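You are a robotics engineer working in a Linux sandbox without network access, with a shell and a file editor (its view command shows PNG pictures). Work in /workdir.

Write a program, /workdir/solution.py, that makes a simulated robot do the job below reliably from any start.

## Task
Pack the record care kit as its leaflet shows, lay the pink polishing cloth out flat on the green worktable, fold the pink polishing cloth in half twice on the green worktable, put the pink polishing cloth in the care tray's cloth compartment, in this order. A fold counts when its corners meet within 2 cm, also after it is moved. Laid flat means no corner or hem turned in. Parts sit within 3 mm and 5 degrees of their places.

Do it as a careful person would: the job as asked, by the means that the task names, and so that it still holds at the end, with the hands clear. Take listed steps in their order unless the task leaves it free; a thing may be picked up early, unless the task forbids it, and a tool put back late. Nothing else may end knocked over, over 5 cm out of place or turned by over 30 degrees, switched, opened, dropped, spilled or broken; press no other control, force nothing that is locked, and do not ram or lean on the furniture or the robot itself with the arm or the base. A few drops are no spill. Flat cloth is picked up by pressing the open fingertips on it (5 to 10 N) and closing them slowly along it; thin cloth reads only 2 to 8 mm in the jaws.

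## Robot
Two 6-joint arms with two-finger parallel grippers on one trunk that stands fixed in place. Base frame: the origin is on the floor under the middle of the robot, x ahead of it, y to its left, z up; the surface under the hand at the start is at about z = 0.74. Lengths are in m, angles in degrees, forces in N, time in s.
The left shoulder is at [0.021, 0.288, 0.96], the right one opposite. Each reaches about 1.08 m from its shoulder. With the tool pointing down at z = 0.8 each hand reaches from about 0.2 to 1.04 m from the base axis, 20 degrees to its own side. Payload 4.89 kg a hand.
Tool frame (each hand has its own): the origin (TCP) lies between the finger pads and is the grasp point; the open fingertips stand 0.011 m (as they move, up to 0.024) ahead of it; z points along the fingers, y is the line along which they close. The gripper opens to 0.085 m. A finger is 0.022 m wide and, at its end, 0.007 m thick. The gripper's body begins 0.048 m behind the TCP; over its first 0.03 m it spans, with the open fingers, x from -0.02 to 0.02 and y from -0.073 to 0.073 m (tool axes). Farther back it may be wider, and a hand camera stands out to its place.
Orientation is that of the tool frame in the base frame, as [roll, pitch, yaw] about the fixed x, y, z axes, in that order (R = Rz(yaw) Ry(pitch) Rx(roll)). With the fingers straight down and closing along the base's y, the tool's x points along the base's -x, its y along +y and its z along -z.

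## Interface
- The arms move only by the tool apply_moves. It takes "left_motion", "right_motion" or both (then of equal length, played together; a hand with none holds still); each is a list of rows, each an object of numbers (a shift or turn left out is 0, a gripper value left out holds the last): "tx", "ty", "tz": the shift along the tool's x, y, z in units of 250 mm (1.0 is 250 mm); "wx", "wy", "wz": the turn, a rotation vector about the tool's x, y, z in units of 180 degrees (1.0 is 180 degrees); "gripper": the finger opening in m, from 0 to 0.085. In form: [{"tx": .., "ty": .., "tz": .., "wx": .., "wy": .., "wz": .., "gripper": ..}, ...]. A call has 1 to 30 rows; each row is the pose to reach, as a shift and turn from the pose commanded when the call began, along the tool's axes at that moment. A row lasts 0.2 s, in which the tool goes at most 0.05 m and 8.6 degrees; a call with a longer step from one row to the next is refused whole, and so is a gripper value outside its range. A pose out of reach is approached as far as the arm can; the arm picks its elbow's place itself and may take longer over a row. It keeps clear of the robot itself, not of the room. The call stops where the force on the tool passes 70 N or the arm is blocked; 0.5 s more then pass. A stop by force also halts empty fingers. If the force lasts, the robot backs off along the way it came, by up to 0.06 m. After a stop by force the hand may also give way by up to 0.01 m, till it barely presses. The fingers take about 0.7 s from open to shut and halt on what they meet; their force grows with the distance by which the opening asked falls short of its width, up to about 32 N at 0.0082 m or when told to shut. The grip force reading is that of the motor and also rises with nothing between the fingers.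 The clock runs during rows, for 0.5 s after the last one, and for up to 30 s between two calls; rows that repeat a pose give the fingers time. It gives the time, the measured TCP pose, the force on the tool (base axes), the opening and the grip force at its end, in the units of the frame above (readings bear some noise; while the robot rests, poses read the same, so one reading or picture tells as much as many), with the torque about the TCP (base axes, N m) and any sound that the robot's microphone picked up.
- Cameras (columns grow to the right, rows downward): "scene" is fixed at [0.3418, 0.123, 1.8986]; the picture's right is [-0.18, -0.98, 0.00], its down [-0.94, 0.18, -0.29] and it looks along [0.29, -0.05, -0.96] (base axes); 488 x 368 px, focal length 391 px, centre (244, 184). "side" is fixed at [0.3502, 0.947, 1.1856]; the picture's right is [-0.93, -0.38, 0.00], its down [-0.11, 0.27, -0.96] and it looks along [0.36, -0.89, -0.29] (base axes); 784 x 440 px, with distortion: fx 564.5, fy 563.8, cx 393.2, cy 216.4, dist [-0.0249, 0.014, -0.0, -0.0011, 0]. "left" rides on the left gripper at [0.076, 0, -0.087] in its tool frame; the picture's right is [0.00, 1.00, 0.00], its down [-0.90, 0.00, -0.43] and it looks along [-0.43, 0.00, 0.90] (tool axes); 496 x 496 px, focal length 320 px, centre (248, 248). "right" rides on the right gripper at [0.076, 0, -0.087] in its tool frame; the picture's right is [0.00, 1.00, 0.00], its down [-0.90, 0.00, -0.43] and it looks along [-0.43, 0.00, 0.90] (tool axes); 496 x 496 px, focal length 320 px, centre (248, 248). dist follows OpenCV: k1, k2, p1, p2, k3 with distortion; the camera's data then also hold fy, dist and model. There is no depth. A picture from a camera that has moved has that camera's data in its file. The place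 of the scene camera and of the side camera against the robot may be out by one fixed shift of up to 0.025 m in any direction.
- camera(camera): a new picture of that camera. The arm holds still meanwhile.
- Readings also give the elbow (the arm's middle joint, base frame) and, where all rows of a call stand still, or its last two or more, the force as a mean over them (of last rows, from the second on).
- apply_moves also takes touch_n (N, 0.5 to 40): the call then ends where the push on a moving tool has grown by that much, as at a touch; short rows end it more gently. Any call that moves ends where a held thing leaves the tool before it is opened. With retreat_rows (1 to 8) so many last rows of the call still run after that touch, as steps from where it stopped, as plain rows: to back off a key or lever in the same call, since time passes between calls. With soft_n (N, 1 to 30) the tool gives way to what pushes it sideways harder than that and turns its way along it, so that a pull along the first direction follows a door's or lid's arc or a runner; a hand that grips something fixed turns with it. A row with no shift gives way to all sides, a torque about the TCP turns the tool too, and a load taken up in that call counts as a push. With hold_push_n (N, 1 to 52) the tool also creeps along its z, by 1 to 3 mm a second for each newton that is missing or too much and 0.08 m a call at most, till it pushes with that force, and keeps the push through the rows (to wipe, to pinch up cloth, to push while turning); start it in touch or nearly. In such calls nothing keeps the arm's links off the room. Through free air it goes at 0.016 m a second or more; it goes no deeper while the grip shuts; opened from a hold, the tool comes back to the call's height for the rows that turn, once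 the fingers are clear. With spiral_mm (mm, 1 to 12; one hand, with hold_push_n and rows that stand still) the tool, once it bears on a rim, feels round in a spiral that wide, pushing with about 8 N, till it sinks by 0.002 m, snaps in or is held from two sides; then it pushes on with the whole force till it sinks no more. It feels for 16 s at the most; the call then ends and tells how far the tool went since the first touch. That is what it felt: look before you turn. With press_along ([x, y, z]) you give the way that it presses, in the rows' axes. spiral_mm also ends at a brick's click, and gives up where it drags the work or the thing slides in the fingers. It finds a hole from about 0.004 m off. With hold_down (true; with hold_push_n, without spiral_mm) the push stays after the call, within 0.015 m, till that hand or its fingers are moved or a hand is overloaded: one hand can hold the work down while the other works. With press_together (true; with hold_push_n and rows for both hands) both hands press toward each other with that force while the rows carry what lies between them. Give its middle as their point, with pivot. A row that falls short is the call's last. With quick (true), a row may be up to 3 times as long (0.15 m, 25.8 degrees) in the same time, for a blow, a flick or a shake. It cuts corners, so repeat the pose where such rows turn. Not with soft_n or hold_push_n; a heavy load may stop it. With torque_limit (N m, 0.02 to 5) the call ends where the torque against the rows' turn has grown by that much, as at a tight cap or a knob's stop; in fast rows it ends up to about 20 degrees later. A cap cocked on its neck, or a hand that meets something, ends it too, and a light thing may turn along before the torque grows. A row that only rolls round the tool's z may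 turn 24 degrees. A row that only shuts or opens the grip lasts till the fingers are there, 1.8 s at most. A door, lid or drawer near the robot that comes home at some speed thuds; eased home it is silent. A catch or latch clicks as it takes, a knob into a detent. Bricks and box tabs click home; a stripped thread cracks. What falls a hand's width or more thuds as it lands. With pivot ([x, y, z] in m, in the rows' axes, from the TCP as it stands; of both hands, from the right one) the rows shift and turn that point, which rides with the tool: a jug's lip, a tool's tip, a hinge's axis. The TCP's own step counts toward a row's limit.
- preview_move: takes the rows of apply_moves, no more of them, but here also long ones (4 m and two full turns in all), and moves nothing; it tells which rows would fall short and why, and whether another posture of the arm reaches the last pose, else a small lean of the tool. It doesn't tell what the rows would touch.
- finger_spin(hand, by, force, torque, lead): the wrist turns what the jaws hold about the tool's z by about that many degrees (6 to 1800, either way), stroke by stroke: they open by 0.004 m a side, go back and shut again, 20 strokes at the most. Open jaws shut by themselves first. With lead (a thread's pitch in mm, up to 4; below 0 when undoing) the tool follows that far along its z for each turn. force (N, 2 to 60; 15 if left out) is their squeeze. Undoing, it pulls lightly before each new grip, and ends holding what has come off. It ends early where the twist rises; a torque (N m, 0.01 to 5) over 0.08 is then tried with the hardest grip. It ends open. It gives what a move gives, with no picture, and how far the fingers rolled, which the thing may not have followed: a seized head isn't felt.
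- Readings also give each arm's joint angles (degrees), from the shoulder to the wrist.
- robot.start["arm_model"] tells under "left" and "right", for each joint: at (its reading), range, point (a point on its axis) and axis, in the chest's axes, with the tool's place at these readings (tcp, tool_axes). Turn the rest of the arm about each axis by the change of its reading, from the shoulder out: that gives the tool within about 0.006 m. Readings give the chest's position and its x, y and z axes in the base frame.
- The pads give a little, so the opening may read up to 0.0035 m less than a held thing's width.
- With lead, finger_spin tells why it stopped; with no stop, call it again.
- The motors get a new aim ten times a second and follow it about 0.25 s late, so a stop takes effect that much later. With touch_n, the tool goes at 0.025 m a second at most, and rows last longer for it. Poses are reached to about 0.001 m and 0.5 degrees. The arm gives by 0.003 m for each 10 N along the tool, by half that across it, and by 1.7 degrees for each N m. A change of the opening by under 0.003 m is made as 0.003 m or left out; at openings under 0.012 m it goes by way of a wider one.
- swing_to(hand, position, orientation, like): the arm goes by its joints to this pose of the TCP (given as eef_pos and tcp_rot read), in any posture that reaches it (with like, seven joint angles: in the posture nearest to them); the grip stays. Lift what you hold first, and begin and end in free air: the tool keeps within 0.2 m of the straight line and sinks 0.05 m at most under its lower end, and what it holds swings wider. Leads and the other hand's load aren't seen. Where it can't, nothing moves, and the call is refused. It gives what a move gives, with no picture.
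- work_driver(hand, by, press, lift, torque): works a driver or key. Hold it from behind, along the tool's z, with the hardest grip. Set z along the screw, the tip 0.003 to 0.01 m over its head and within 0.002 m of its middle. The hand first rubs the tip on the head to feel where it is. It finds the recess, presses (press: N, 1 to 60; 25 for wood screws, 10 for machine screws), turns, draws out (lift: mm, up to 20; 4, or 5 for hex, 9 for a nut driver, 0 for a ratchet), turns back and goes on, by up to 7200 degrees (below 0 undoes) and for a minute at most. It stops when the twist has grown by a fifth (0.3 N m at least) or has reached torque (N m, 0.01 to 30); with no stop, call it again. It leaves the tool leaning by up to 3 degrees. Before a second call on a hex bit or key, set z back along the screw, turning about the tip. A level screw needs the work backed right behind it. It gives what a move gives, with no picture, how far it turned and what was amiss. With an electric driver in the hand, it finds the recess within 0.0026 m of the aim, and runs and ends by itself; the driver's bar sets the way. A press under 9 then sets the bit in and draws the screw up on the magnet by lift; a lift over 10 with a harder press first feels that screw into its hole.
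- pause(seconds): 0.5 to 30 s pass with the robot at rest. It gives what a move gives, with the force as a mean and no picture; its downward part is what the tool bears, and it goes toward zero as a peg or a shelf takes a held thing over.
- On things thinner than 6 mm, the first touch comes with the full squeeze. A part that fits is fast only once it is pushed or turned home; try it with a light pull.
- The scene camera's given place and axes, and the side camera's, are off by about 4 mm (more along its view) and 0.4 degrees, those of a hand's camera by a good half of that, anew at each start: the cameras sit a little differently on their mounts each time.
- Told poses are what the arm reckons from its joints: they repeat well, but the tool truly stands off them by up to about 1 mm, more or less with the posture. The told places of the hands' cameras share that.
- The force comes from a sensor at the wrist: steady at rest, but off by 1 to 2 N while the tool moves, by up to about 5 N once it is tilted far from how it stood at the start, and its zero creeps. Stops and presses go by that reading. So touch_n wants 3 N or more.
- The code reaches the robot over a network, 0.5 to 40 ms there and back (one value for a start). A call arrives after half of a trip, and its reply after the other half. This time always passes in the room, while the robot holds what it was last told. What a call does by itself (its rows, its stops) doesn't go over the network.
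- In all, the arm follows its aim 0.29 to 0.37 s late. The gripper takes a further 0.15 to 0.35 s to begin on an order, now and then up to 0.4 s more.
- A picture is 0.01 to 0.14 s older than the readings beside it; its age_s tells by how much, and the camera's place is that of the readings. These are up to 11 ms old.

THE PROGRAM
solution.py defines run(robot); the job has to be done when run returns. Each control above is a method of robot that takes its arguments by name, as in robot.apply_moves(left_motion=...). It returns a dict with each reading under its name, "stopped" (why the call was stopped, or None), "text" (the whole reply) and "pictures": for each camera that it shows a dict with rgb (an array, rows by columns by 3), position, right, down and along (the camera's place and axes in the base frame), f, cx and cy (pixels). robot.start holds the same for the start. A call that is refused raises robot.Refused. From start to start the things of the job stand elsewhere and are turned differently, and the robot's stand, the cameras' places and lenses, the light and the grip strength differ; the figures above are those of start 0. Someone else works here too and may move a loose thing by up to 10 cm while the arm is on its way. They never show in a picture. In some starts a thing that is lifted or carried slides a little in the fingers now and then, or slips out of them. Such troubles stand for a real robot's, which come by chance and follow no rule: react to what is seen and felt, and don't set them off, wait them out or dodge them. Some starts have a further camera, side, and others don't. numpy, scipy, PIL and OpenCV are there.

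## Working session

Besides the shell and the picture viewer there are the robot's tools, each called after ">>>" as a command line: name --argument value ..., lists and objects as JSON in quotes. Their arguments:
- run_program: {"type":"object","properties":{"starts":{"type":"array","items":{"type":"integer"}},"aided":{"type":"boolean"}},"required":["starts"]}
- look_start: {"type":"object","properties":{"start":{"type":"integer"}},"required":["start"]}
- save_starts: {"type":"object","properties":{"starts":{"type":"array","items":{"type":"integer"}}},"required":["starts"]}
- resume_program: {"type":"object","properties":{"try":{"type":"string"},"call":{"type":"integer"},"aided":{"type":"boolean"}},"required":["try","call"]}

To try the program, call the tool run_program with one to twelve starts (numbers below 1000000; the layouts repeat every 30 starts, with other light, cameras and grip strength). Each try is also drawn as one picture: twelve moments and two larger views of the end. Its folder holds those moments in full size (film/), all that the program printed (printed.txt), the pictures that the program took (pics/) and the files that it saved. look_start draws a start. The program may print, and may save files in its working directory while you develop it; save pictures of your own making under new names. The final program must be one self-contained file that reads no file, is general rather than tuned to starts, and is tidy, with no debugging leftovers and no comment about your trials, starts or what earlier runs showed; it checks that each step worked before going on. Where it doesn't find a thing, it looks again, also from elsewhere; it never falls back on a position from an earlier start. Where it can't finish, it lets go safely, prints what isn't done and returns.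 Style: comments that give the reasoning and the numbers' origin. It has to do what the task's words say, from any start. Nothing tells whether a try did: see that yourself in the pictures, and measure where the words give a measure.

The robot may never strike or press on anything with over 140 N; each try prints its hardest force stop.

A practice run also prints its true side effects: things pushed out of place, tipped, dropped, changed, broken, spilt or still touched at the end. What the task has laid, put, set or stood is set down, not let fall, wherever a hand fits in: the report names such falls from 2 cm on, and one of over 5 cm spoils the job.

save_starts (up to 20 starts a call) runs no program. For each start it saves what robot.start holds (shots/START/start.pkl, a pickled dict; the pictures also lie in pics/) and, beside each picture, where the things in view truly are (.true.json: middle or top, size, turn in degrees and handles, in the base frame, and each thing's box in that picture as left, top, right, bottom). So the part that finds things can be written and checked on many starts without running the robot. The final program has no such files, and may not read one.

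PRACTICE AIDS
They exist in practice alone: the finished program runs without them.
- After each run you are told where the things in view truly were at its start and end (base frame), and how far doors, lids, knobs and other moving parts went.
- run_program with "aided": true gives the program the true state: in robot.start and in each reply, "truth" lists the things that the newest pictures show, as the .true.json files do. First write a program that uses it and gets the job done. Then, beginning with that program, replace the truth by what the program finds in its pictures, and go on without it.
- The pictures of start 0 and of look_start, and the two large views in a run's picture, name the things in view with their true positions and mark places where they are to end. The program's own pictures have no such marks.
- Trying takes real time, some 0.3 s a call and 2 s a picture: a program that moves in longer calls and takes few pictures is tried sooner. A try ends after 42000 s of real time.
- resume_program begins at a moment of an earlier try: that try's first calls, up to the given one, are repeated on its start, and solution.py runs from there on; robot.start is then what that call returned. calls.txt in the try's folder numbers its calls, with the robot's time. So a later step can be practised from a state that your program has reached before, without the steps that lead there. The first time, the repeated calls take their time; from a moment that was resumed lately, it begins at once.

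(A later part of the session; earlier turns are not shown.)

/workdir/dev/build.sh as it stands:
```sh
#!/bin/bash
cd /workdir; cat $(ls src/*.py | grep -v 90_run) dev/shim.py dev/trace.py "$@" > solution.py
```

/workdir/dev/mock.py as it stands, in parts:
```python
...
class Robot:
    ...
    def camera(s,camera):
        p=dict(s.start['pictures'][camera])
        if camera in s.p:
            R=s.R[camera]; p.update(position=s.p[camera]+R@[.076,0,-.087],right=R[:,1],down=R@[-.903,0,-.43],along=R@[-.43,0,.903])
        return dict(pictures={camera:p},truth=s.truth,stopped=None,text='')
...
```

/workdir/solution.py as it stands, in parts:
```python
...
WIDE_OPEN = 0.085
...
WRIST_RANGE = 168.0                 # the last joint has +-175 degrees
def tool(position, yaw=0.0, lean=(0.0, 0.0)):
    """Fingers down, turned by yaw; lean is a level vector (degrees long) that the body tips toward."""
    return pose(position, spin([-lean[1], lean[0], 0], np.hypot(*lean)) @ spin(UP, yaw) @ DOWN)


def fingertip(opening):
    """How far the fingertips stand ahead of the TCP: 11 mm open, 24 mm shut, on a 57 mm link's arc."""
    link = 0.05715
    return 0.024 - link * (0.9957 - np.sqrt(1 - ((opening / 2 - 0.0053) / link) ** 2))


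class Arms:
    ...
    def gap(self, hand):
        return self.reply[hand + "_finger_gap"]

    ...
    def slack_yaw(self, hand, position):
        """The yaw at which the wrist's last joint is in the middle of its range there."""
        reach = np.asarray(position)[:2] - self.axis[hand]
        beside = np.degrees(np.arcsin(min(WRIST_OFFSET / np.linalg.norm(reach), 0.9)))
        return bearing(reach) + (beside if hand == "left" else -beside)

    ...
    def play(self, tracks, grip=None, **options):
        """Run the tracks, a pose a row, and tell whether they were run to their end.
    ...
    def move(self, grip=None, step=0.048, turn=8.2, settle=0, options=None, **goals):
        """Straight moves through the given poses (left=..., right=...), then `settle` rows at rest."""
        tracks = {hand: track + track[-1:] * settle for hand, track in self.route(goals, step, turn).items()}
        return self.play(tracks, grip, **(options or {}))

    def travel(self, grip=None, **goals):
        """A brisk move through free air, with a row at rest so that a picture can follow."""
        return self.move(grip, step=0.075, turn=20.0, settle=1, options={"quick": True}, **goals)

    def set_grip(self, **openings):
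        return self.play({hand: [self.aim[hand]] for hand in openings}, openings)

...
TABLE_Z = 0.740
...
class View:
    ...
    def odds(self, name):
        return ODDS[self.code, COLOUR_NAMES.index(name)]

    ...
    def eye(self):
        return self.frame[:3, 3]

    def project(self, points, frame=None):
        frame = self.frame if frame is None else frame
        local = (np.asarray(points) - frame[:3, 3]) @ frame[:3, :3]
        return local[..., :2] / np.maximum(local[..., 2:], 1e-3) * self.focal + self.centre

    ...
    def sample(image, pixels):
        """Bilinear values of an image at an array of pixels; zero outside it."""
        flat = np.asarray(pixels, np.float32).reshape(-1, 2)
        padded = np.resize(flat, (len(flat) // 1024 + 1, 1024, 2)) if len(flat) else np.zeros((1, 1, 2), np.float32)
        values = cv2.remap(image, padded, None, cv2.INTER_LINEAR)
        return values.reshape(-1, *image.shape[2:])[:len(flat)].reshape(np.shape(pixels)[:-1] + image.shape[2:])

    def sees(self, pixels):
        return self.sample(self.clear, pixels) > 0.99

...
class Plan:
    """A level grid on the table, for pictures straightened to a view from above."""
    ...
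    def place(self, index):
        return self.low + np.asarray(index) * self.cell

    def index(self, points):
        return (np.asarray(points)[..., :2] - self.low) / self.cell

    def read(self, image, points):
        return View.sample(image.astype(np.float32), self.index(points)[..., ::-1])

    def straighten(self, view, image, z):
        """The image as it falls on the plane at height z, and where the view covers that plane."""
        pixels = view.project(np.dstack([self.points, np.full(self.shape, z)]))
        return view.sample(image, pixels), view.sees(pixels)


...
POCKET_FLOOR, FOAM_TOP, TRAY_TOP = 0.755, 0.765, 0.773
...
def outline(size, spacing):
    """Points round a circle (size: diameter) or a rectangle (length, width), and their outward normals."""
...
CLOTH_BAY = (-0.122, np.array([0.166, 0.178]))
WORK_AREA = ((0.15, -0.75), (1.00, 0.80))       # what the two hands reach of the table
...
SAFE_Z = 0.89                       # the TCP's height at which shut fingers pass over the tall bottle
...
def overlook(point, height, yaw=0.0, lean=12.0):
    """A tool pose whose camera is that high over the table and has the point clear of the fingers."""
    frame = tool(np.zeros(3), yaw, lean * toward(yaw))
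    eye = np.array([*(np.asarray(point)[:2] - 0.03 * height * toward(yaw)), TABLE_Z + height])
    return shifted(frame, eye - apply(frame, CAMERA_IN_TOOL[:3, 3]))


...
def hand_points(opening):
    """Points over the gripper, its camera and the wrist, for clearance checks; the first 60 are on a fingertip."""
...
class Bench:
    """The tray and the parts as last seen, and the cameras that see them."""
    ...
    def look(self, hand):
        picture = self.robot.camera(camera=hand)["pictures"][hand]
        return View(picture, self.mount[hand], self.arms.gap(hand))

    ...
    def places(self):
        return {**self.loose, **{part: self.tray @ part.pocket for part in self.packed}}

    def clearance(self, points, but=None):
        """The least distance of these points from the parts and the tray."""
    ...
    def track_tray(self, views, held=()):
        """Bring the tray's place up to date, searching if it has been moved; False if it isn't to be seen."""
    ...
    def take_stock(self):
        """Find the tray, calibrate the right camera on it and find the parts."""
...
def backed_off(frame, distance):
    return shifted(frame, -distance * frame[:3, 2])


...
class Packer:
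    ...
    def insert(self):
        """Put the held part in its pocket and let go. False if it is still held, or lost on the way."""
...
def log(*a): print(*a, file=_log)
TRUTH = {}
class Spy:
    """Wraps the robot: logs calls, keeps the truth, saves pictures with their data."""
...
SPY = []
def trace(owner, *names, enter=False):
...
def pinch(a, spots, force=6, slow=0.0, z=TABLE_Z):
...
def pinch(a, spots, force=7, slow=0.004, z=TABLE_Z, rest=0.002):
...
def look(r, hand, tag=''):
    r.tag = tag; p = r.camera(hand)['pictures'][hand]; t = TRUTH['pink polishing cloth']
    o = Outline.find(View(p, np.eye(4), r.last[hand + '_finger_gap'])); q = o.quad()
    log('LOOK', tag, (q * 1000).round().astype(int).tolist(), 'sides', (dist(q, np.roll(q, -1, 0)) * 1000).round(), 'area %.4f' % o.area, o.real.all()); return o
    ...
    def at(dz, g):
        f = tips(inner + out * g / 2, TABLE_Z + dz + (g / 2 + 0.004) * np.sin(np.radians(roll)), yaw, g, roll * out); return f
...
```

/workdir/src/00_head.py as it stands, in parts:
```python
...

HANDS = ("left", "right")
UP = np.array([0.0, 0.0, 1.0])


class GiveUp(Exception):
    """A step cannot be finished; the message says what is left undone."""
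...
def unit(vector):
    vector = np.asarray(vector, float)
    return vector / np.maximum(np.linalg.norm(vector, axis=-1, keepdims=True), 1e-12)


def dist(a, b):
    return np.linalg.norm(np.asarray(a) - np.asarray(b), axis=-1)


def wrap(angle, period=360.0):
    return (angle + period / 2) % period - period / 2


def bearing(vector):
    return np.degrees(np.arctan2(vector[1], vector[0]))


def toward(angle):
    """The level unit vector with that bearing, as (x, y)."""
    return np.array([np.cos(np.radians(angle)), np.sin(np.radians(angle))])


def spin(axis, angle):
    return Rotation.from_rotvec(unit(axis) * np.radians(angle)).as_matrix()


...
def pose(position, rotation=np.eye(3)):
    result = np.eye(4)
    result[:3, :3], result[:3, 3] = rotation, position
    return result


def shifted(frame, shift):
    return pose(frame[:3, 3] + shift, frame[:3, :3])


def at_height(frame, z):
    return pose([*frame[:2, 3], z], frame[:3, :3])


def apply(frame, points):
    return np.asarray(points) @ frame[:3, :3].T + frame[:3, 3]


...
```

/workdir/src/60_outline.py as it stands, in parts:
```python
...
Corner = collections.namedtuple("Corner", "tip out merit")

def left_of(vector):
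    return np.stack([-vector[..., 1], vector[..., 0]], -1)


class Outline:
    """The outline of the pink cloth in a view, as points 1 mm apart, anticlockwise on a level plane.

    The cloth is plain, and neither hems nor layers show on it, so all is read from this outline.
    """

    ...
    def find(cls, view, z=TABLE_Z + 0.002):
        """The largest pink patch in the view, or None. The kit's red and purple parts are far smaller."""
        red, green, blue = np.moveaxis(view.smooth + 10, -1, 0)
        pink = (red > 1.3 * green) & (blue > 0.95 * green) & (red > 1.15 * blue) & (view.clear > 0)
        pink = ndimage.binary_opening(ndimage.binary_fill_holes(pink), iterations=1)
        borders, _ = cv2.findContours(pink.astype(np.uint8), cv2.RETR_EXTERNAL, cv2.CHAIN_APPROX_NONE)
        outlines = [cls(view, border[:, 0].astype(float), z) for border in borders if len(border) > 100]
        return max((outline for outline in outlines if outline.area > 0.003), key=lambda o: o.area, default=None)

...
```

View /tmp/m.png

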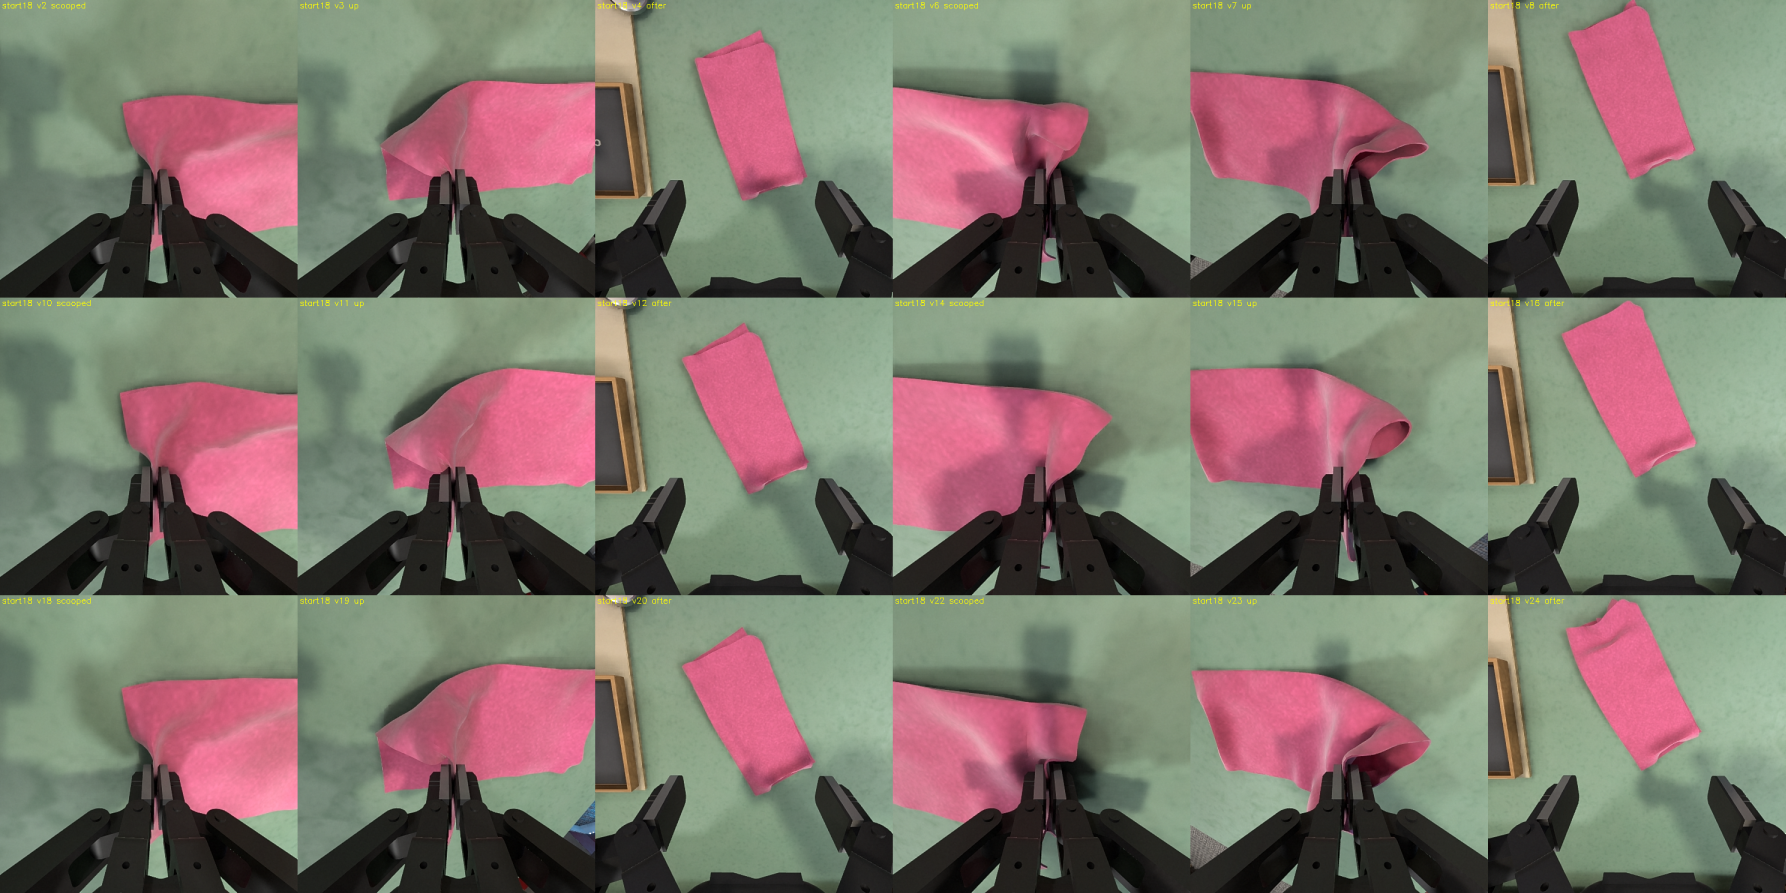

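```bash
cd /workdir && python - <<'EOF'
s=open('src/60_outline.py').read()
s=s.replace('''def left_of(vector):
    return np.stack([-vector[..., 1], vector[..., 0]], -1)

''','''def left_of(vector):
    return np.stack([-vector[..., 1], vector[..., 0]], -1)


def pink_in(view):
    red, green, blue = np.moveaxis(view.smooth + 10, -1, 0)
    return (red > 1.3 * green) & (blue > 0.95 * green) & (red > 1.15 * blue) & (view.clear > 0)

''')
s=s.replace('''        red, green, blue = np.moveaxis(view.smooth + 10, -1, 0)
        pink = (red > 1.3 * green) & (blue > 0.95 * green) & (red > 1.15 * blue) & (view.clear > 0)
        pink = ndimage.binary_opening(ndimage.binary_fill_holes(pink), iterations=1)
''','''        pink = ndimage.binary_opening(ndimage.binary_fill_holes(pink_in(view)), iterations=1)
''')
s=s.rstrip('\n')+'''

    def axis(self, near):
        """The direction of that pair of its sides which runs nearest to the given one."""
        sides = np.roll(self.quad(), -1, 0) - self.quad()
        ways = unit([sides[0] - sides[2], sides[1] - sides[3], sides[2] - sides[0], sides[3] - sides[1]])
        return ways[(ways @ near).argmax()]

    def edge(self, out):
        """The middle of the side that faces that way: its outermost point within a finger's width."""
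        quad = self.quad()
        middle = quad[np.argsort(quad @ out)[2:]].mean(0)
        offsets = self.points - middle
        return middle + out * (offsets[abs(offsets @ left_of(out)) < 0.011] @ out).max()

    def span(self, way):
        return np.ptp(self.points @ way)


'''
open('src/60_outline.py','w').write(s)
EOF
cat > src/62_hands.py <<'EOF'
# ------------------------------------------------------------------------------------------------
# Handling cloth
# ------------------------------------------------------------------------------------------------

CLOTH_SIDE = 0.255
CLOTH_HELD = 0.0006                 # empty jaws read up to 0.4 mm, cloth 0.7 to 3 mm
REACH = (0.30, 0.90)                # an upright hand's range near the table, from its arm's first axis
AHEAD, LEFT = np.eye(2)
SCOOP_ROLL = 10.0

# A way to take the cloth: the tool's pose with its fingertips on the ground, and the opening it starts from.
Pinch = collections.namedtuple("Pinch", "frame opening")


def level(vector, z=0.0):
    return np.array([*vector[:2], z])


def tip_of(frame):
    return apply(frame, [0, 0, fingertip(0.0)])


def with_tip(point, rotation):
    """The tool pose with that rotation whose shut fingertips are at the point."""
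    return pose(point - rotation[:, 2] * fingertip(0.0), rotation)


def tipped(way, angle):
    """The rotation that tips a hand's body toward a level direction."""
    return spin(level(left_of(way)), angle)


def pinch_at(point, yaw, opening, lean=(0.0, 0.0), ground=TABLE_Z):
    rotation = tool(np.zeros(3), yaw, lean)[:3, :3]
    rise = abs(rotation[2, :2]) @ [0.011, opening / 2 + 0.007]
    return Pinch(pose(level(point, ground + rise) - rotation[:, 2] * fingertip(opening), rotation), opening)


def corner_pinch(corner, yaw):
    """The fingers stand on the table to both sides of the corner, 11 mm behind its tip, and buckle it up."""
    return pinch_at(corner.tip - 0.011 * corner.out, yaw, 0.056)


def scoop(edge, out, yaw, ground=TABLE_Z):
    """A pinch across an edge, rolled so that only the outer finger bears on the table.

    That finger sweeps up the edges of all layers, where a level pinch would gather the top one alone.
    """
    opening, outside_edge = 0.046, 0.005
    return pinch_at(edge + out * (outside_edge - opening / 2), yaw, opening, SCOOP_ROLL * out, ground)


class ClothHands:
    """Looks at the cloth, takes it, lays it and lets it go."""

    def __init__(self, bench):
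        self.bench, self.arms = bench, bench.arms
        self.spot = None            # the middle of the place where it is laid out
        self.far_x = None           # where the table ends at the shelf
        self.place = None           # where it was last seen or laid

    def rise(self, *hands):
        low = {hand: at_height(self.arms.aim[hand], SAFE_Z) for hand in hands
               if self.arms.aim[hand][2, 3] < SAFE_Z - 0.005}
        if low:
            self.arms.move(**low)

    def aside(self, hand):
        """Out of the other hand's way and view."""
        goal = tool([0.42, 0.62, 1.02]) if hand == "left" else tool([0.45, -0.30, 1.02])
        if dist(self.arms.aim[hand][:3, 3], goal[:3, 3]) > 0.01:
            self.arms.travel(**{hand: goal})

    def view_of(self, point, height=0.36, hand=None):
        """A view from above, by the calibrated right camera where that arm reaches."""
        frame = overlook(point, height)
        hand = hand or ("right" if dist(frame[:2, 3], self.arms.axis["right"]) < REACH[1] else "left")
        self.rise(*HANDS)
        self.aside(OTHER[hand])
        self.arms.travel(grip={hand: WIDE_OPEN}, **{hand: frame})
        return self.bench.look(hand)

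    def survey(self):
        """Map the bare table left of the tray, and choose a spot with room that both hands reach."""
        plan = Plan(*WORK_AREA, 0.005)
        free = np.zeros(plan.shape, bool)
        for point in ((0.48, 0.22), (0.70, 0.22), (0.66, 0.42)):
            view = self.view_of(point, 0.46, "left")
            image, seen = plan.straighten(view, np.maximum(view.odds("table"), pink_in(view)), TABLE_Z)
            free |= seen & (image > 0.5)
            cloth = Outline.find(view)
            self.place = cloth.middle if cloth else self.place
        free = ndimage.binary_opening(ndimage.binary_closing(free, iterations=2), iterations=3)
        if not free.any():
            raise GiveUp("no bare table was found for the cloth")
        self.far_x = plan.points[free][:, 0].max()
        free = ndimage.binary_fill_holes(free)
        for part, frame in self.bench.places().items():
            # A hand's camera sticks out by 0.1 m, low enough to meet a bottle.
            free &= dist(plan.points, part.middle(frame)[:2]) > part.radius + 0.07 * (part.height > 0.05)
        room = ndimage.distance_transform_cdt(np.pad(free, 1))[1:-1, 1:-1] * plan.cell
        # 60 mm all round the flat cloth is enough. Of such places the one toward the right arm is taken.
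        merit = 10 * np.minimum(room, CLOTH_SIDE / 2 + 0.06) - dist(plan.points, [0.58, 0.0])
        self.spot = plan.place(np.unravel_index(merit.argmax(), merit.shape))

    def see(self):
        """The cloth's whole outline. If it isn't where it was, the table is searched."""
        aims = [self.spot, self.spot + [0.12, 0.2], self.spot + [-0.1, 0.2], self.spot - [0, 0.3], self.spot - [0, 0.6]]
        aims = aims if self.place is None else [self.place] + aims
        for aim in aims:
            for height in (0.36, 0.42, 0.48):
                aim = np.array([np.clip(aim[0], 0.45, min(self.far_x - 0.2, 0.78)), aim[1]])
                cloth = Outline.find(self.view_of(aim, height))
                if cloth is None:
                    break
                aim = self.place = cloth.middle
                if cloth.real.all():
                    break
            if cloth is not None:
                return cloth
        raise GiveUp("the cloth was not found")

    def reaches(self, hand, point):
        return REACH[0] < dist(point[:2], self.arms.axis[hand]) < REACH[1]

    def is_clear(self, frame, opening):
        points = apply(frame, hand_points(opening))
        return points[:, 0].max() < self.far_x - 0.01 and self.bench.clearance(points) > 0.003

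    def yaws_for(self, hand, point, yaw, goal, turn):
        """Those of the jaws' two like yaws from which the wrist can go on to the goal, turning that much."""
        slack, slack_later = self.arms.slack_yaw(hand, point), self.arms.slack_yaw(hand, goal)
        options = slack + wrap(yaw + np.array([0, 180]) - slack)
        return [option for option in options
                if max(abs(option - slack), abs(option + turn - slack_later)) < WRIST_RANGE - 8]

    def holds(self, *hands):
        return all(self.arms.gap(hand) > CLOTH_HELD for hand in hands)

    def take(self, force=7.0, **pinches):
        """Press the fingertips down and close them in steps; tell whether each hand then has cloth."""
        def above(height):
            return {hand: shifted(pinch.frame, height * UP) for hand, pinch in pinches.items()}

        self.rise(*HANDS)
        for hand in set(HANDS) - set(pinches):
            self.aside(hand)
        # A hand that is over the cloth makes way first, so that the two come in from their own sides.
        if len(pinches) == 2:
            self.arms.travel(**{hand: shifted(frame, [0, 0.08 * (-1) ** HANDS.index(hand), 0])
                                for hand, frame in above(0.16).items()})
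        there = (self.arms.travel(grip={hand: pinch.opening for hand, pinch in pinches.items()}, **above(0.13))
                 and self.arms.move(**above(0.03))
                 and self.arms.play({hand: [above(height)[hand] for height in (0.015, 0.005, 0.0, 0.0)]
                                     for hand in pinches}))
        if not there:
            return False
        steps = {hand: [None, None, *np.linspace(pinch.opening, 0.012, 4)[1:], 0.0] for hand, pinch in pinches.items()}
        self.arms.play({hand: [self.arms.aim[hand]] * 6 for hand in pinches}, steps, hold_push_n=force)
        # Friction on the table may stall the fingers; they finish as the hand comes off it.
        self.arms.move(settle=1, **{hand: shifted(self.arms.aim[hand], 0.008 * UP) for hand in pinches})
        return self.holds(*pinches)

    def drape(self, hands, way, length, drag, lean=0.0, ground=TABLE_Z, low=0.006):
        """Lower what hangs from the hands while they move that way, so that it lies out behind them."""
        tracks = {hand: [] for hand in hands}
        for hand in hands:
            frame = self.arms.aim[hand]
            for share in np.linspace(0.1, 1, 10):
                point = tip_of(frame)[:2] + way * (length + 0.6 * drag) * share
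                tracks[hand].append(with_tip(level(point, ground + low + (length - low) * (1 - share) ** 1.15),
                                             tipped(way, lean * share) @ frame[:3, :3]))
            tracks[hand].append(shifted(tracks[hand][-1], level(0.4 * drag * way)))
        return self.arms.move(step=0.03, **tracks) and self.holds(*hands)

    def let_go(self, *hands, ground=TABLE_Z):
        """Open close over the ground, and draw the fingers out along their length."""
        high = {hand: shifted(self.arms.aim[hand], (ground + 0.012 - tip_of(self.arms.aim[hand])[2]) * UP)
                for hand in hands if self.holds(hand) and tip_of(self.arms.aim[hand])[2] > ground + 0.025}
        if high:
            self.arms.move(options={"touch_n": 6}, **high)
        self.arms.set_grip(**{hand: 0.025 for hand in hands})
        self.arms.move(step=0.025, **{hand: backed_off(self.arms.aim[hand], 0.05) for hand in hands})


EOF
cat > src/64_flatten.py <<'EOF'
# ------------------------------------------------------------------------------------------------
# Laying the cloth flat
# ------------------------------------------------------------------------------------------------

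def lies_flat(cloth):
    """Whether the outline is the full square. A corner turned in by 10 mm shortens two sides by 3 %."""
    quad = cloth.quad()
    sides = dist(quad, np.roll(quad, -1, 0))
    return sides.min() > 0.968 * CLOTH_SIDE and cloth.area > 0.96 * CLOTH_SIDE ** 2


class Flattener(ClothHands):
    """Opens the cloth by hanging it from two corners and dragging it down onto the table."""

    def __init__(self, bench):
        super().__init__(bench)
        self.released = []          # where the hands last let go; other corners are tried before these

    def worth(self, corner):
        return corner.merit * (0.4 if any(dist(corner.tip, point) < 0.04 for point in self.released) else 1.0)

    def pairs(self, corners):
        """Pairs that may be the two ends of a hem or, worth less, of a diagonal, best first."""
        rated = []
        for a, b in itertools.combinations(corners, 2):
            apart = dist(a.tip, b.tip) / CLOTH_SIDE
            fit = 0.0 if apart < 0.3 else 0.5 + 0.5 * min(apart, 1) if apart < 1.05 else 0.4
            rated.append((self.worth(a) * self.worth(b) * fit, a, b))
        return sorted((entry for entry in rated if entry[0] > 0.01), key=lambda entry: -entry[0])

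    def plan_spread(self, cloth, **corners):
        """The pinches, final yaws and way of laying for two corners, or None if the arms can't take them."""
        across = corners["left"].tip - corners["right"].tip
        apart, heading = np.linalg.norm(across), bearing(across)
        # The wrists meet unless the hands are side by side, or far apart with the left one ahead.
        if not ((apart > 0.13 and 50 < heading < 125) or (apart > 0.21 and 5 < heading < 130)):
            return None
        # The cloth stays on the side of the hem where it lies now, so that its corners aren't twisted.
        way = AHEAD * np.sign((cloth.points.mean(0) - corners["right"].tip) @ left_of(across))
        pinches, yaws = {}, {}
        for hand, side in zip(HANDS, (LEFT, -LEFT)):
            corner = corners[hand]
            turn = 90 - heading + wrap(bearing(way + side) - bearing(corner.out) - 90 + heading)
            goal = self.spot + CLOTH_SIDE / 2 * (way + side)
            options = [yaw for yaw in self.yaws_for(hand, corner.tip, bearing(-corner.out), goal, turn)
                       if self.is_clear(*corner_pinch(corner, yaw))
                       and (apart > 0.22 or toward(yaw) @ across * side[1] > -0.3 * apart * 0 - 1e9)]
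            options = [yaw for yaw in options if apart > 0.22 or -toward(yaw) @ unit(across) * side[1] > -0.3]
            if not options or not self.reaches(hand, corner.tip):
                return None
            pinches[hand], yaws[hand] = corner_pinch(corner, options[0]), options[0] + turn
        return pinches, yaws, way

    def spread(self, pinches, yaws, way):
        """Lift two corners, draw them apart till the cloth is taut, and lay it down behind them."""
        def held_at(middle, apart, z):
            return {hand: with_tip(level(middle + side * apart / 2, z), tool(np.zeros(3), yaws[hand])[:3, :3])
                    for hand, side in zip(HANDS, (LEFT, -LEFT))}

        if self.take(**pinches):
            left, right = (tip_of(self.arms.aim[hand]) for hand in HANDS)
            apart, start = dist(left, right), self.spot - way * (CLOTH_SIDE / 2 + 0.04)
            top = TABLE_Z + CLOTH_SIDE + 0.03
            lifted = (self.arms.move(**{hand: shifted(self.arms.aim[hand], 0.12 * UP) for hand in HANDS})
                      and self.arms.move(**held_at(start, min(apart, 0.9 * CLOTH_SIDE) if apart < 0.27 else apart, top)))
            if lifted and self.holds(*HANDS):
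                self.arms.move(step=0.005, options={"touch_n": 3}, **held_at(start, 1.45 * CLOTH_SIDE, top))
                apart = dist(*(tip_of(self.arms.aim[hand]) for hand in HANDS)) - 0.004
                if self.arms.move(**held_at(start, apart, top)) and self.holds(*HANDS):
                    self.drape(HANDS, way, CLOTH_SIDE - 0.005, 0.04)
                    self.place = self.spot
        self.released = [tip_of(self.arms.aim[hand])[:2] for hand in HANDS]
        self.let_go(*HANDS)

    def pull(self, corner, hang):
        """Draw one corner to where the right hand has room for it, with the rest trailing behind.

        With `hang` the cloth is first lifted clear of the table, which lets its folds fall open.
        Tells whether a hand could get at the corner.
        """
        goal = self.spot - [0.10, 0.12]
        way = -unit([1.0, 1.0]) if hang else unit(goal - corner.tip)
        turn = wrap(bearing(way) - bearing(corner.out))
        choices = [(hand, yaw) for hand in HANDS if self.reaches(hand, corner.tip)
                   for yaw in self.yaws_for(hand, corner.tip, bearing(-corner.out), goal, turn)
                   if self.is_clear(*corner_pinch(corner, yaw))]
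        if not choices:
            return False
        hand, yaw = choices[0]
        if self.take(**{hand: corner_pinch(corner, yaw)}):
            rotation, length = tool(np.zeros(3), yaw + turn)[:3, :3], 1.35 * CLOTH_SIDE
            if hang:
                raised = shifted(self.arms.aim[hand], 0.15 * UP)
                if self.arms.move(**{hand: [raised, with_tip(level(goal - way * length, TABLE_Z + length + 0.03), rotation)]}):
                    self.drape([hand], way, length - 0.02, 0.02)
            else:
                self.arms.move(step=0.03, **{hand: [with_tip(level(goal - 0.02 * way, TABLE_Z + 0.02), rotation),
                                                    with_tip(level(goal, TABLE_Z + 0.006), rotation)]})
            self.place = goal - 0.14 * way
        self.released = [tip_of(self.arms.aim[hand])[:2]] if hang else []
        self.let_go(hand)
        return True

    def lay_flat(self):
        """Work at the cloth till it lies flat, and return its outline."""
        pulled = False
        for _ in range(14):
            cloth = self.see()
            if lies_flat(cloth) and dist(cloth.middle, self.spot) < 0.07:
                return cloth
            corners = cloth.corners()
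            pairs = self.pairs(corners)
            plans = [self.plan_spread(cloth, left=left, right=right) for worth, a, b in pairs
                     if worth > 0.35 * pairs[0][0] for left, right in ((a, b), (b, a))]
            plan = next((plan for plan in plans if plan), None)
            if plan:
                self.spread(*plan)
                pulled = False
                continue
            # No good pair is within reach of both hands. The first time it is brought there by its nearer corner.
            nearer = sorted(pairs[0][1:], key=lambda corner: dist(corner.tip, self.spot - [0.10, 0.12])) if pairs else []
            if pulled or not (nearer and self.pull(nearer[0], hang=False)):
                blunt = [Corner(cloth.edge(out), out, 0.0) for out in (-AHEAD, LEFT, -LEFT)]
                if not any(self.pull(corner, hang=True) for corner in sorted(corners, key=self.worth)[::-1] + blunt):
                    break
            pulled = not pulled
        raise GiveUp("the cloth could not be laid flat")


EOF
python - <<'EOF'
s=open('/workdir/src/64_flatten.py').read()
s=s.replace('''                       if self.is_clear(*corner_pinch(corner, yaw))
                       and (apart > 0.22 or toward(yaw) @ across * side[1] > -0.3 * apart * 0 - 1e9)]
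            options = [yaw for yaw in options if apart > 0.22 or -toward(yaw) @ unit(across) * side[1] > -0.3]
''','''                       if self.is_clear(*corner_pinch(corner, yaw))
                       and (apart > 0.22 or toward(yaw) @ unit(across) * side[1] < 0.3)]    # camera not between them
''')
open('/workdir/src/64_flatten.py','w').write(s)
s=open('/workdir/src/00_head.py').read()
s=s.replace('HANDS = ("left", "right")\n','HANDS = ("left", "right")\nOTHER = {"left": "right", "right": "left"}\n')
open('/workdir/src/00_head.py','w').write(s)
EOF
cat > src/66_fold.py <<'EOF'
# ------------------------------------------------------------------------------------------------
# Folding and stowing the cloth
# ------------------------------------------------------------------------------------------------

class Folder(Flattener):

    def fold_once(self, cloth):
        """Lift the cloth by the middles of its side hems and lay it down again, doubled.

        Its halves hang alike from there, so their corners meet without being aimed at.
        """
        across = cloth.axis(LEFT)
        sides = dict(zip(HANDS, (across, -across)))
        pinches = {hand: pinch_at(cloth.edge(out) - 0.009 * out, bearing(-out), 0.030) for hand, out in sides.items()}
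        laid = self.take(**pinches)
        if laid:
            apart = dist(*(tip_of(self.arms.aim[hand]) for hand in HANDS))
            start = self.spot + 0.05 * AHEAD
            raised = {hand: [shifted(self.arms.aim[hand], 0.125 * UP),
                             with_tip(level(start + side * apart / 2, TABLE_Z + 0.135),
                                      tool(np.zeros(3), bearing(-side))[:3, :3])]
                      for hand, side in zip(HANDS, (LEFT, -LEFT))}
            laid = (self.arms.move(step=0.03, settle=4, **raised)
                    and self.drape(HANDS, -AHEAD, 0.115, 0.045, lean=30))
            self.place = start - 0.10 * AHEAD
        self.released = [tip_of(self.arms.aim[hand])[:2] for hand in HANDS]
        self.let_go(*HANDS)
        return laid

    def swing_over(self, start, end, turn, shares):
        """Poses on an arc from the pose `start` till the fingertips are at `end`, tipping over by `turn`."""
        shift = end - tip_of(start)
        return [with_tip(tip_of(start) + shift * (1 - np.cos(np.pi * share)) / 2 + 0.08 * np.sin(np.pi * share) * UP,
                         tipped(unit(shift[:2]), turn * share) @ start[:3, :3]) for share in shares]

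    def fold_twice(self, cloth, out):
        """Scoop up the end of the doubled cloth that faces that way, and carry it over to the other end."""
        out = cloth.axis(out)
        edge, target = cloth.edge(out), cloth.edge(-out)
        if not self.take(10.0, left=scoop(edge, out, wrap(bearing(out) + 90, 180))):
            self.let_go("left")
            return False
        start, end = self.arms.aim["left"], level(target + 0.010 * out, TABLE_Z + 0.010)
        turn = next((turn for turn in (45, 30) if self.is_clear(self.swing_over(start, end, turn, [1])[0], 0.025)), 15)
        shares = np.arange(13) / 12
        carried = self.arms.move(left=self.swing_over(start, end, turn, shares[1:7]), settle=1) and self.holds("left")
        # Halfway over, pink where the end lay means that the lower layer has stayed behind.
        view = self.bench.look("left")
        patch = [edge - out * back + left_of(out) * aside for back in (0.012, 0.02) for aside in np.arange(-0.05, 0.051, 0.005)]
        pixels = view.project(np.insert(patch, 2, TABLE_Z, axis=1))
        self.stayed = (view.sample(pink_in(view).astype(np.float32), pixels).sum(), view.sees(pixels).sum())
        carried = carried and self.stayed[0] < 3
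        if carried:
            carried = self.arms.move(left=self.swing_over(start, end, turn, shares[7:])) and self.holds("left")
            self.place = (3 * target + edge) / 4
        elif self.holds("left"):
            self.arms.move(left=self.swing_over(start, end, turn, shares[5::-1]))
        self.let_go("left")
        return carried

    def stow(self, cloth, out):
        """Take the folded cloth by its last fold, which faces that way, and lay it into its compartment."""
        out = cloth.axis(out)
        edge = cloth.edge(out)
        self.bench.track_tray([self.view_of(self.bench.tray[:2, 3] + [-0.03, 0], 0.36, "right")])
        tray = self.bench.tray
        bay = apply(tray, [CLOTH_BAY[0], 0, 0])[:2]
        way = tray[:2, 1] * np.sign(tray[:2, 1] @ -AHEAD)
        turn = wrap(bearing(way) - bearing(out))
        yaw = self.yaws_for("right", edge, wrap(bearing(out) + 90, 180), bay, turn)[0]
        if not self.take(10.0, right=scoop(edge, out, yaw)):
            self.let_go("right")
            return False
        length, rotation = 0.12, tool(np.zeros(3), yaw)[:3, :3]
        path = [with_tip(level(edge - back * out, TABLE_Z + z), rotation)
                for back, z in ((0.03, 0.06), (0.07, 0.11), (0.10, 0.19))]
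        start = bay - way * (CLOTH_BAY[1][1] / 2 - 0.010)
        rotation = tool(np.zeros(3), yaw + turn)[:3, :3]
        path += [with_tip(level(start, z), rotation) for z in (TABLE_Z + 0.19, POCKET_FLOOR + 0.15)]
        laid = (self.arms.move(step=0.03, settle=4, right=path)
                and self.drape(["right"], way, length, 0.022, lean=10, ground=POCKET_FLOOR, low=0.010))
        self.let_go("right", ground=POCKET_FLOOR)
        self.place = bay
        return laid


EOF
cat > dev/c1.py <<'EOF'
def truth(tag):
    t = TRUTH['pink polishing cloth']; C = np.array(t['own_corners']); d = lambda i, j: '%.0f' % (1000 * dist(C[i], C[j]))
    log('CLOTH', tag, *['%.0f,%.0f,%.0f' % tuple((c - [0, 0, TABLE_Z]) * 1000) for c in C], 'open', t['lies_open'], 'top %.0f' % (1000 * (t['top_z'] - TABLE_Z)), 'd', d(0, 1), d(1, 2), d(2, 3), d(3, 0), 'x', d(0, 2), d(1, 3)); return C
_see = ClothHands.see
def see(self):
    o = _see(self); C = truth('see'); q = o.quad()
    log('  OUT sides', (dist(q, np.roll(q, -1, 0)) * 1000).round(), 'area %.3f' % (o.area / CLOTH_SIDE ** 2), o.real.all(), 'corners', *['%.0f,%.0f:%.2f%s' % (*c.tip * 1000, c.merit, '*%d' % dist(C[:, :2], c.tip).argmin() if dist(C[:, :2], c.tip).min() < 0.012 else '') for c in o.corners()[:6]])
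    return o
ClothHands.see = see
_lg = ClothHands.let_go
def lg(self, *hands, **kw):
    SPY[0].camera('scene'); truth('letgo'); _lg(self, *hands, **kw)
ClothHands.let_go = lg
_dr = ClothHands.drape
def dr(self, hands, *a, **kw):
    SPY[0].camera('side' if 'side' in SPY[0].start.get('pictures', {'side': 1}) else 'scene'); truth('hanging'); return _dr(self, hands, *a, **kw)
ClothHands.drape = dr
trace(Flattener, 'spread', 'pull', enter=True); trace(Folder, 'fold_once', 'fold_twice', 'stow', enter=True); trace(ClothHands, 'take', 'drape')
def run(robot):
    r = Spy(robot); SPY.append(r); bench = Bench(r)
    try:
        bench.take_stock(); _pickle.dump((bench.mount, bench.tray), open('mount.pkl', 'wb'))
        f = Folder(bench); f.survey(); log('SPOT', f.spot, f.far_x, TRUTH['green worktable'].get('top'))
        cloth = f.lay_flat(); log('FLAT')
        if f.fold_once(cloth):
            for out in (-LEFT, LEFT, -LEFT):
                ok = f.fold_twice(f.see(), out); log('STAYED', getattr(f, 'stayed', None))
                if ok:
                    f.stow(f.see(), out); f.see(); break
    except GiveUp as e: log('GIVEUP', e)
    except Exception:
        import traceback; log('CRASH', traceback.format_exc())
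    r.camera('scene'); truth('end')
EOF
dev/build.sh dev/c1.py && python -m py_compile solution.py && cat dev/mock.py
```

```text
"""Kinematic stand-in for dry runs: python dev/mock.py [start]"""
import sys,os,pickle,runpy,numpy as np
from scipy.spatial.transform import Rotation as Rot
sys.path.insert(0,'/workdir'); os.chdir('/workdir')
from t1 import truth
class Refused(Exception): pass
class Robot:
    Refused=Refused
    def __init__(s,n):
        s.start=pickle.load(open(f'/workdir/shots/{n}/start.pkl','rb')); s.truth=list(truth(n).values()); s.start['truth']=s.truth
        s.p={h:np.array(s.start[h+'_eef_pos']) for h in('left','right')}
        s.R={h:Rot.from_euler('xyz',s.start[h+'_tcp_rot'],degrees=True).as_matrix() for h in s.p}; s.g={h:.085 for h in s.p}; s.t=0
    def reply(s):
        r=dict(stopped=None,text='',time=round(s.t,1))
        for h in s.p:
            r[h+'_eef_pos']=s.p[h].round(4).tolist(); r[h+'_tcp_rot']=Rot.from_matrix(s.R[h]).as_euler('xyz',degrees=True).round(1).tolist()
            r[h+'_ft_force']=[0,0,0.]; r[h+'_torque']=[0,0,0.]; r[h+'_finger_gap']=max(s.g[h],0.0016); r[h+'_grip_force']=0
        return r
    def apply_moves(s,left_motion=None,right_motion=None,quick=False,**kw):
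        if left_motion and right_motion: assert len(left_motion)==len(right_motion)
        for h,rows in(('left',left_motion),('right',right_motion)):
            if not rows: continue
            assert len(rows)<=30
            p0,R0=np.zeros(3),Rot.identity()
            for r in rows:
                p=np.array([r.get(k,0) for k in('tx','ty','tz')])*.25; R=Rot.from_rotvec(np.array([r.get(k,0) for k in('wx','wy','wz')])*np.pi)
                m=3 if quick else 1
                assert np.linalg.norm(p-p0)<=.05*m+1e-9,('step',np.linalg.norm(p-p0)); assert np.degrees((R0.inv()*R).magnitude())<=8.6*m,('turn',np.degrees((R0.inv()*R).magnitude()))
                p0,R0=p,R; s.g[h]=r.get('gripper',s.g[h]); assert 0<=s.g[h]<=.085
            s.p[h]=s.p[h]+s.R[h]@p0; s.R[h]=s.R[h]@R0.as_matrix()
        s.t+=.5+.2*len(left_motion or right_motion)
        return s.reply()
    def preview_move(s,**kw): return dict(text='',stopped=None)
    def pause(s,seconds): s.t+=seconds; return s.reply()
    def camera(s,camera):
        p=dict(s.start['pictures'][camera])
        if camera in s.p:
            R=s.R[camera]; p.update(position=s.p[camera]+R@[.076,0,-.087],right=R[:,1],down=R@[-.903,0,-.43],along=R@[-.43,0,.903])
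        return dict(pictures={camera:p},truth=s.truth,stopped=None,text='')
if __name__=='__main__':
    r=Robot(int(sys.argv[1]) if len(sys.argv)>1 else 0); os.makedirs('/tmp/mock',exist_ok=True); os.chdir('/tmp/mock')
    runpy.run_path('/workdir/solution.py')['run'](r); print('mock ok, sim time',round(r.t))
```

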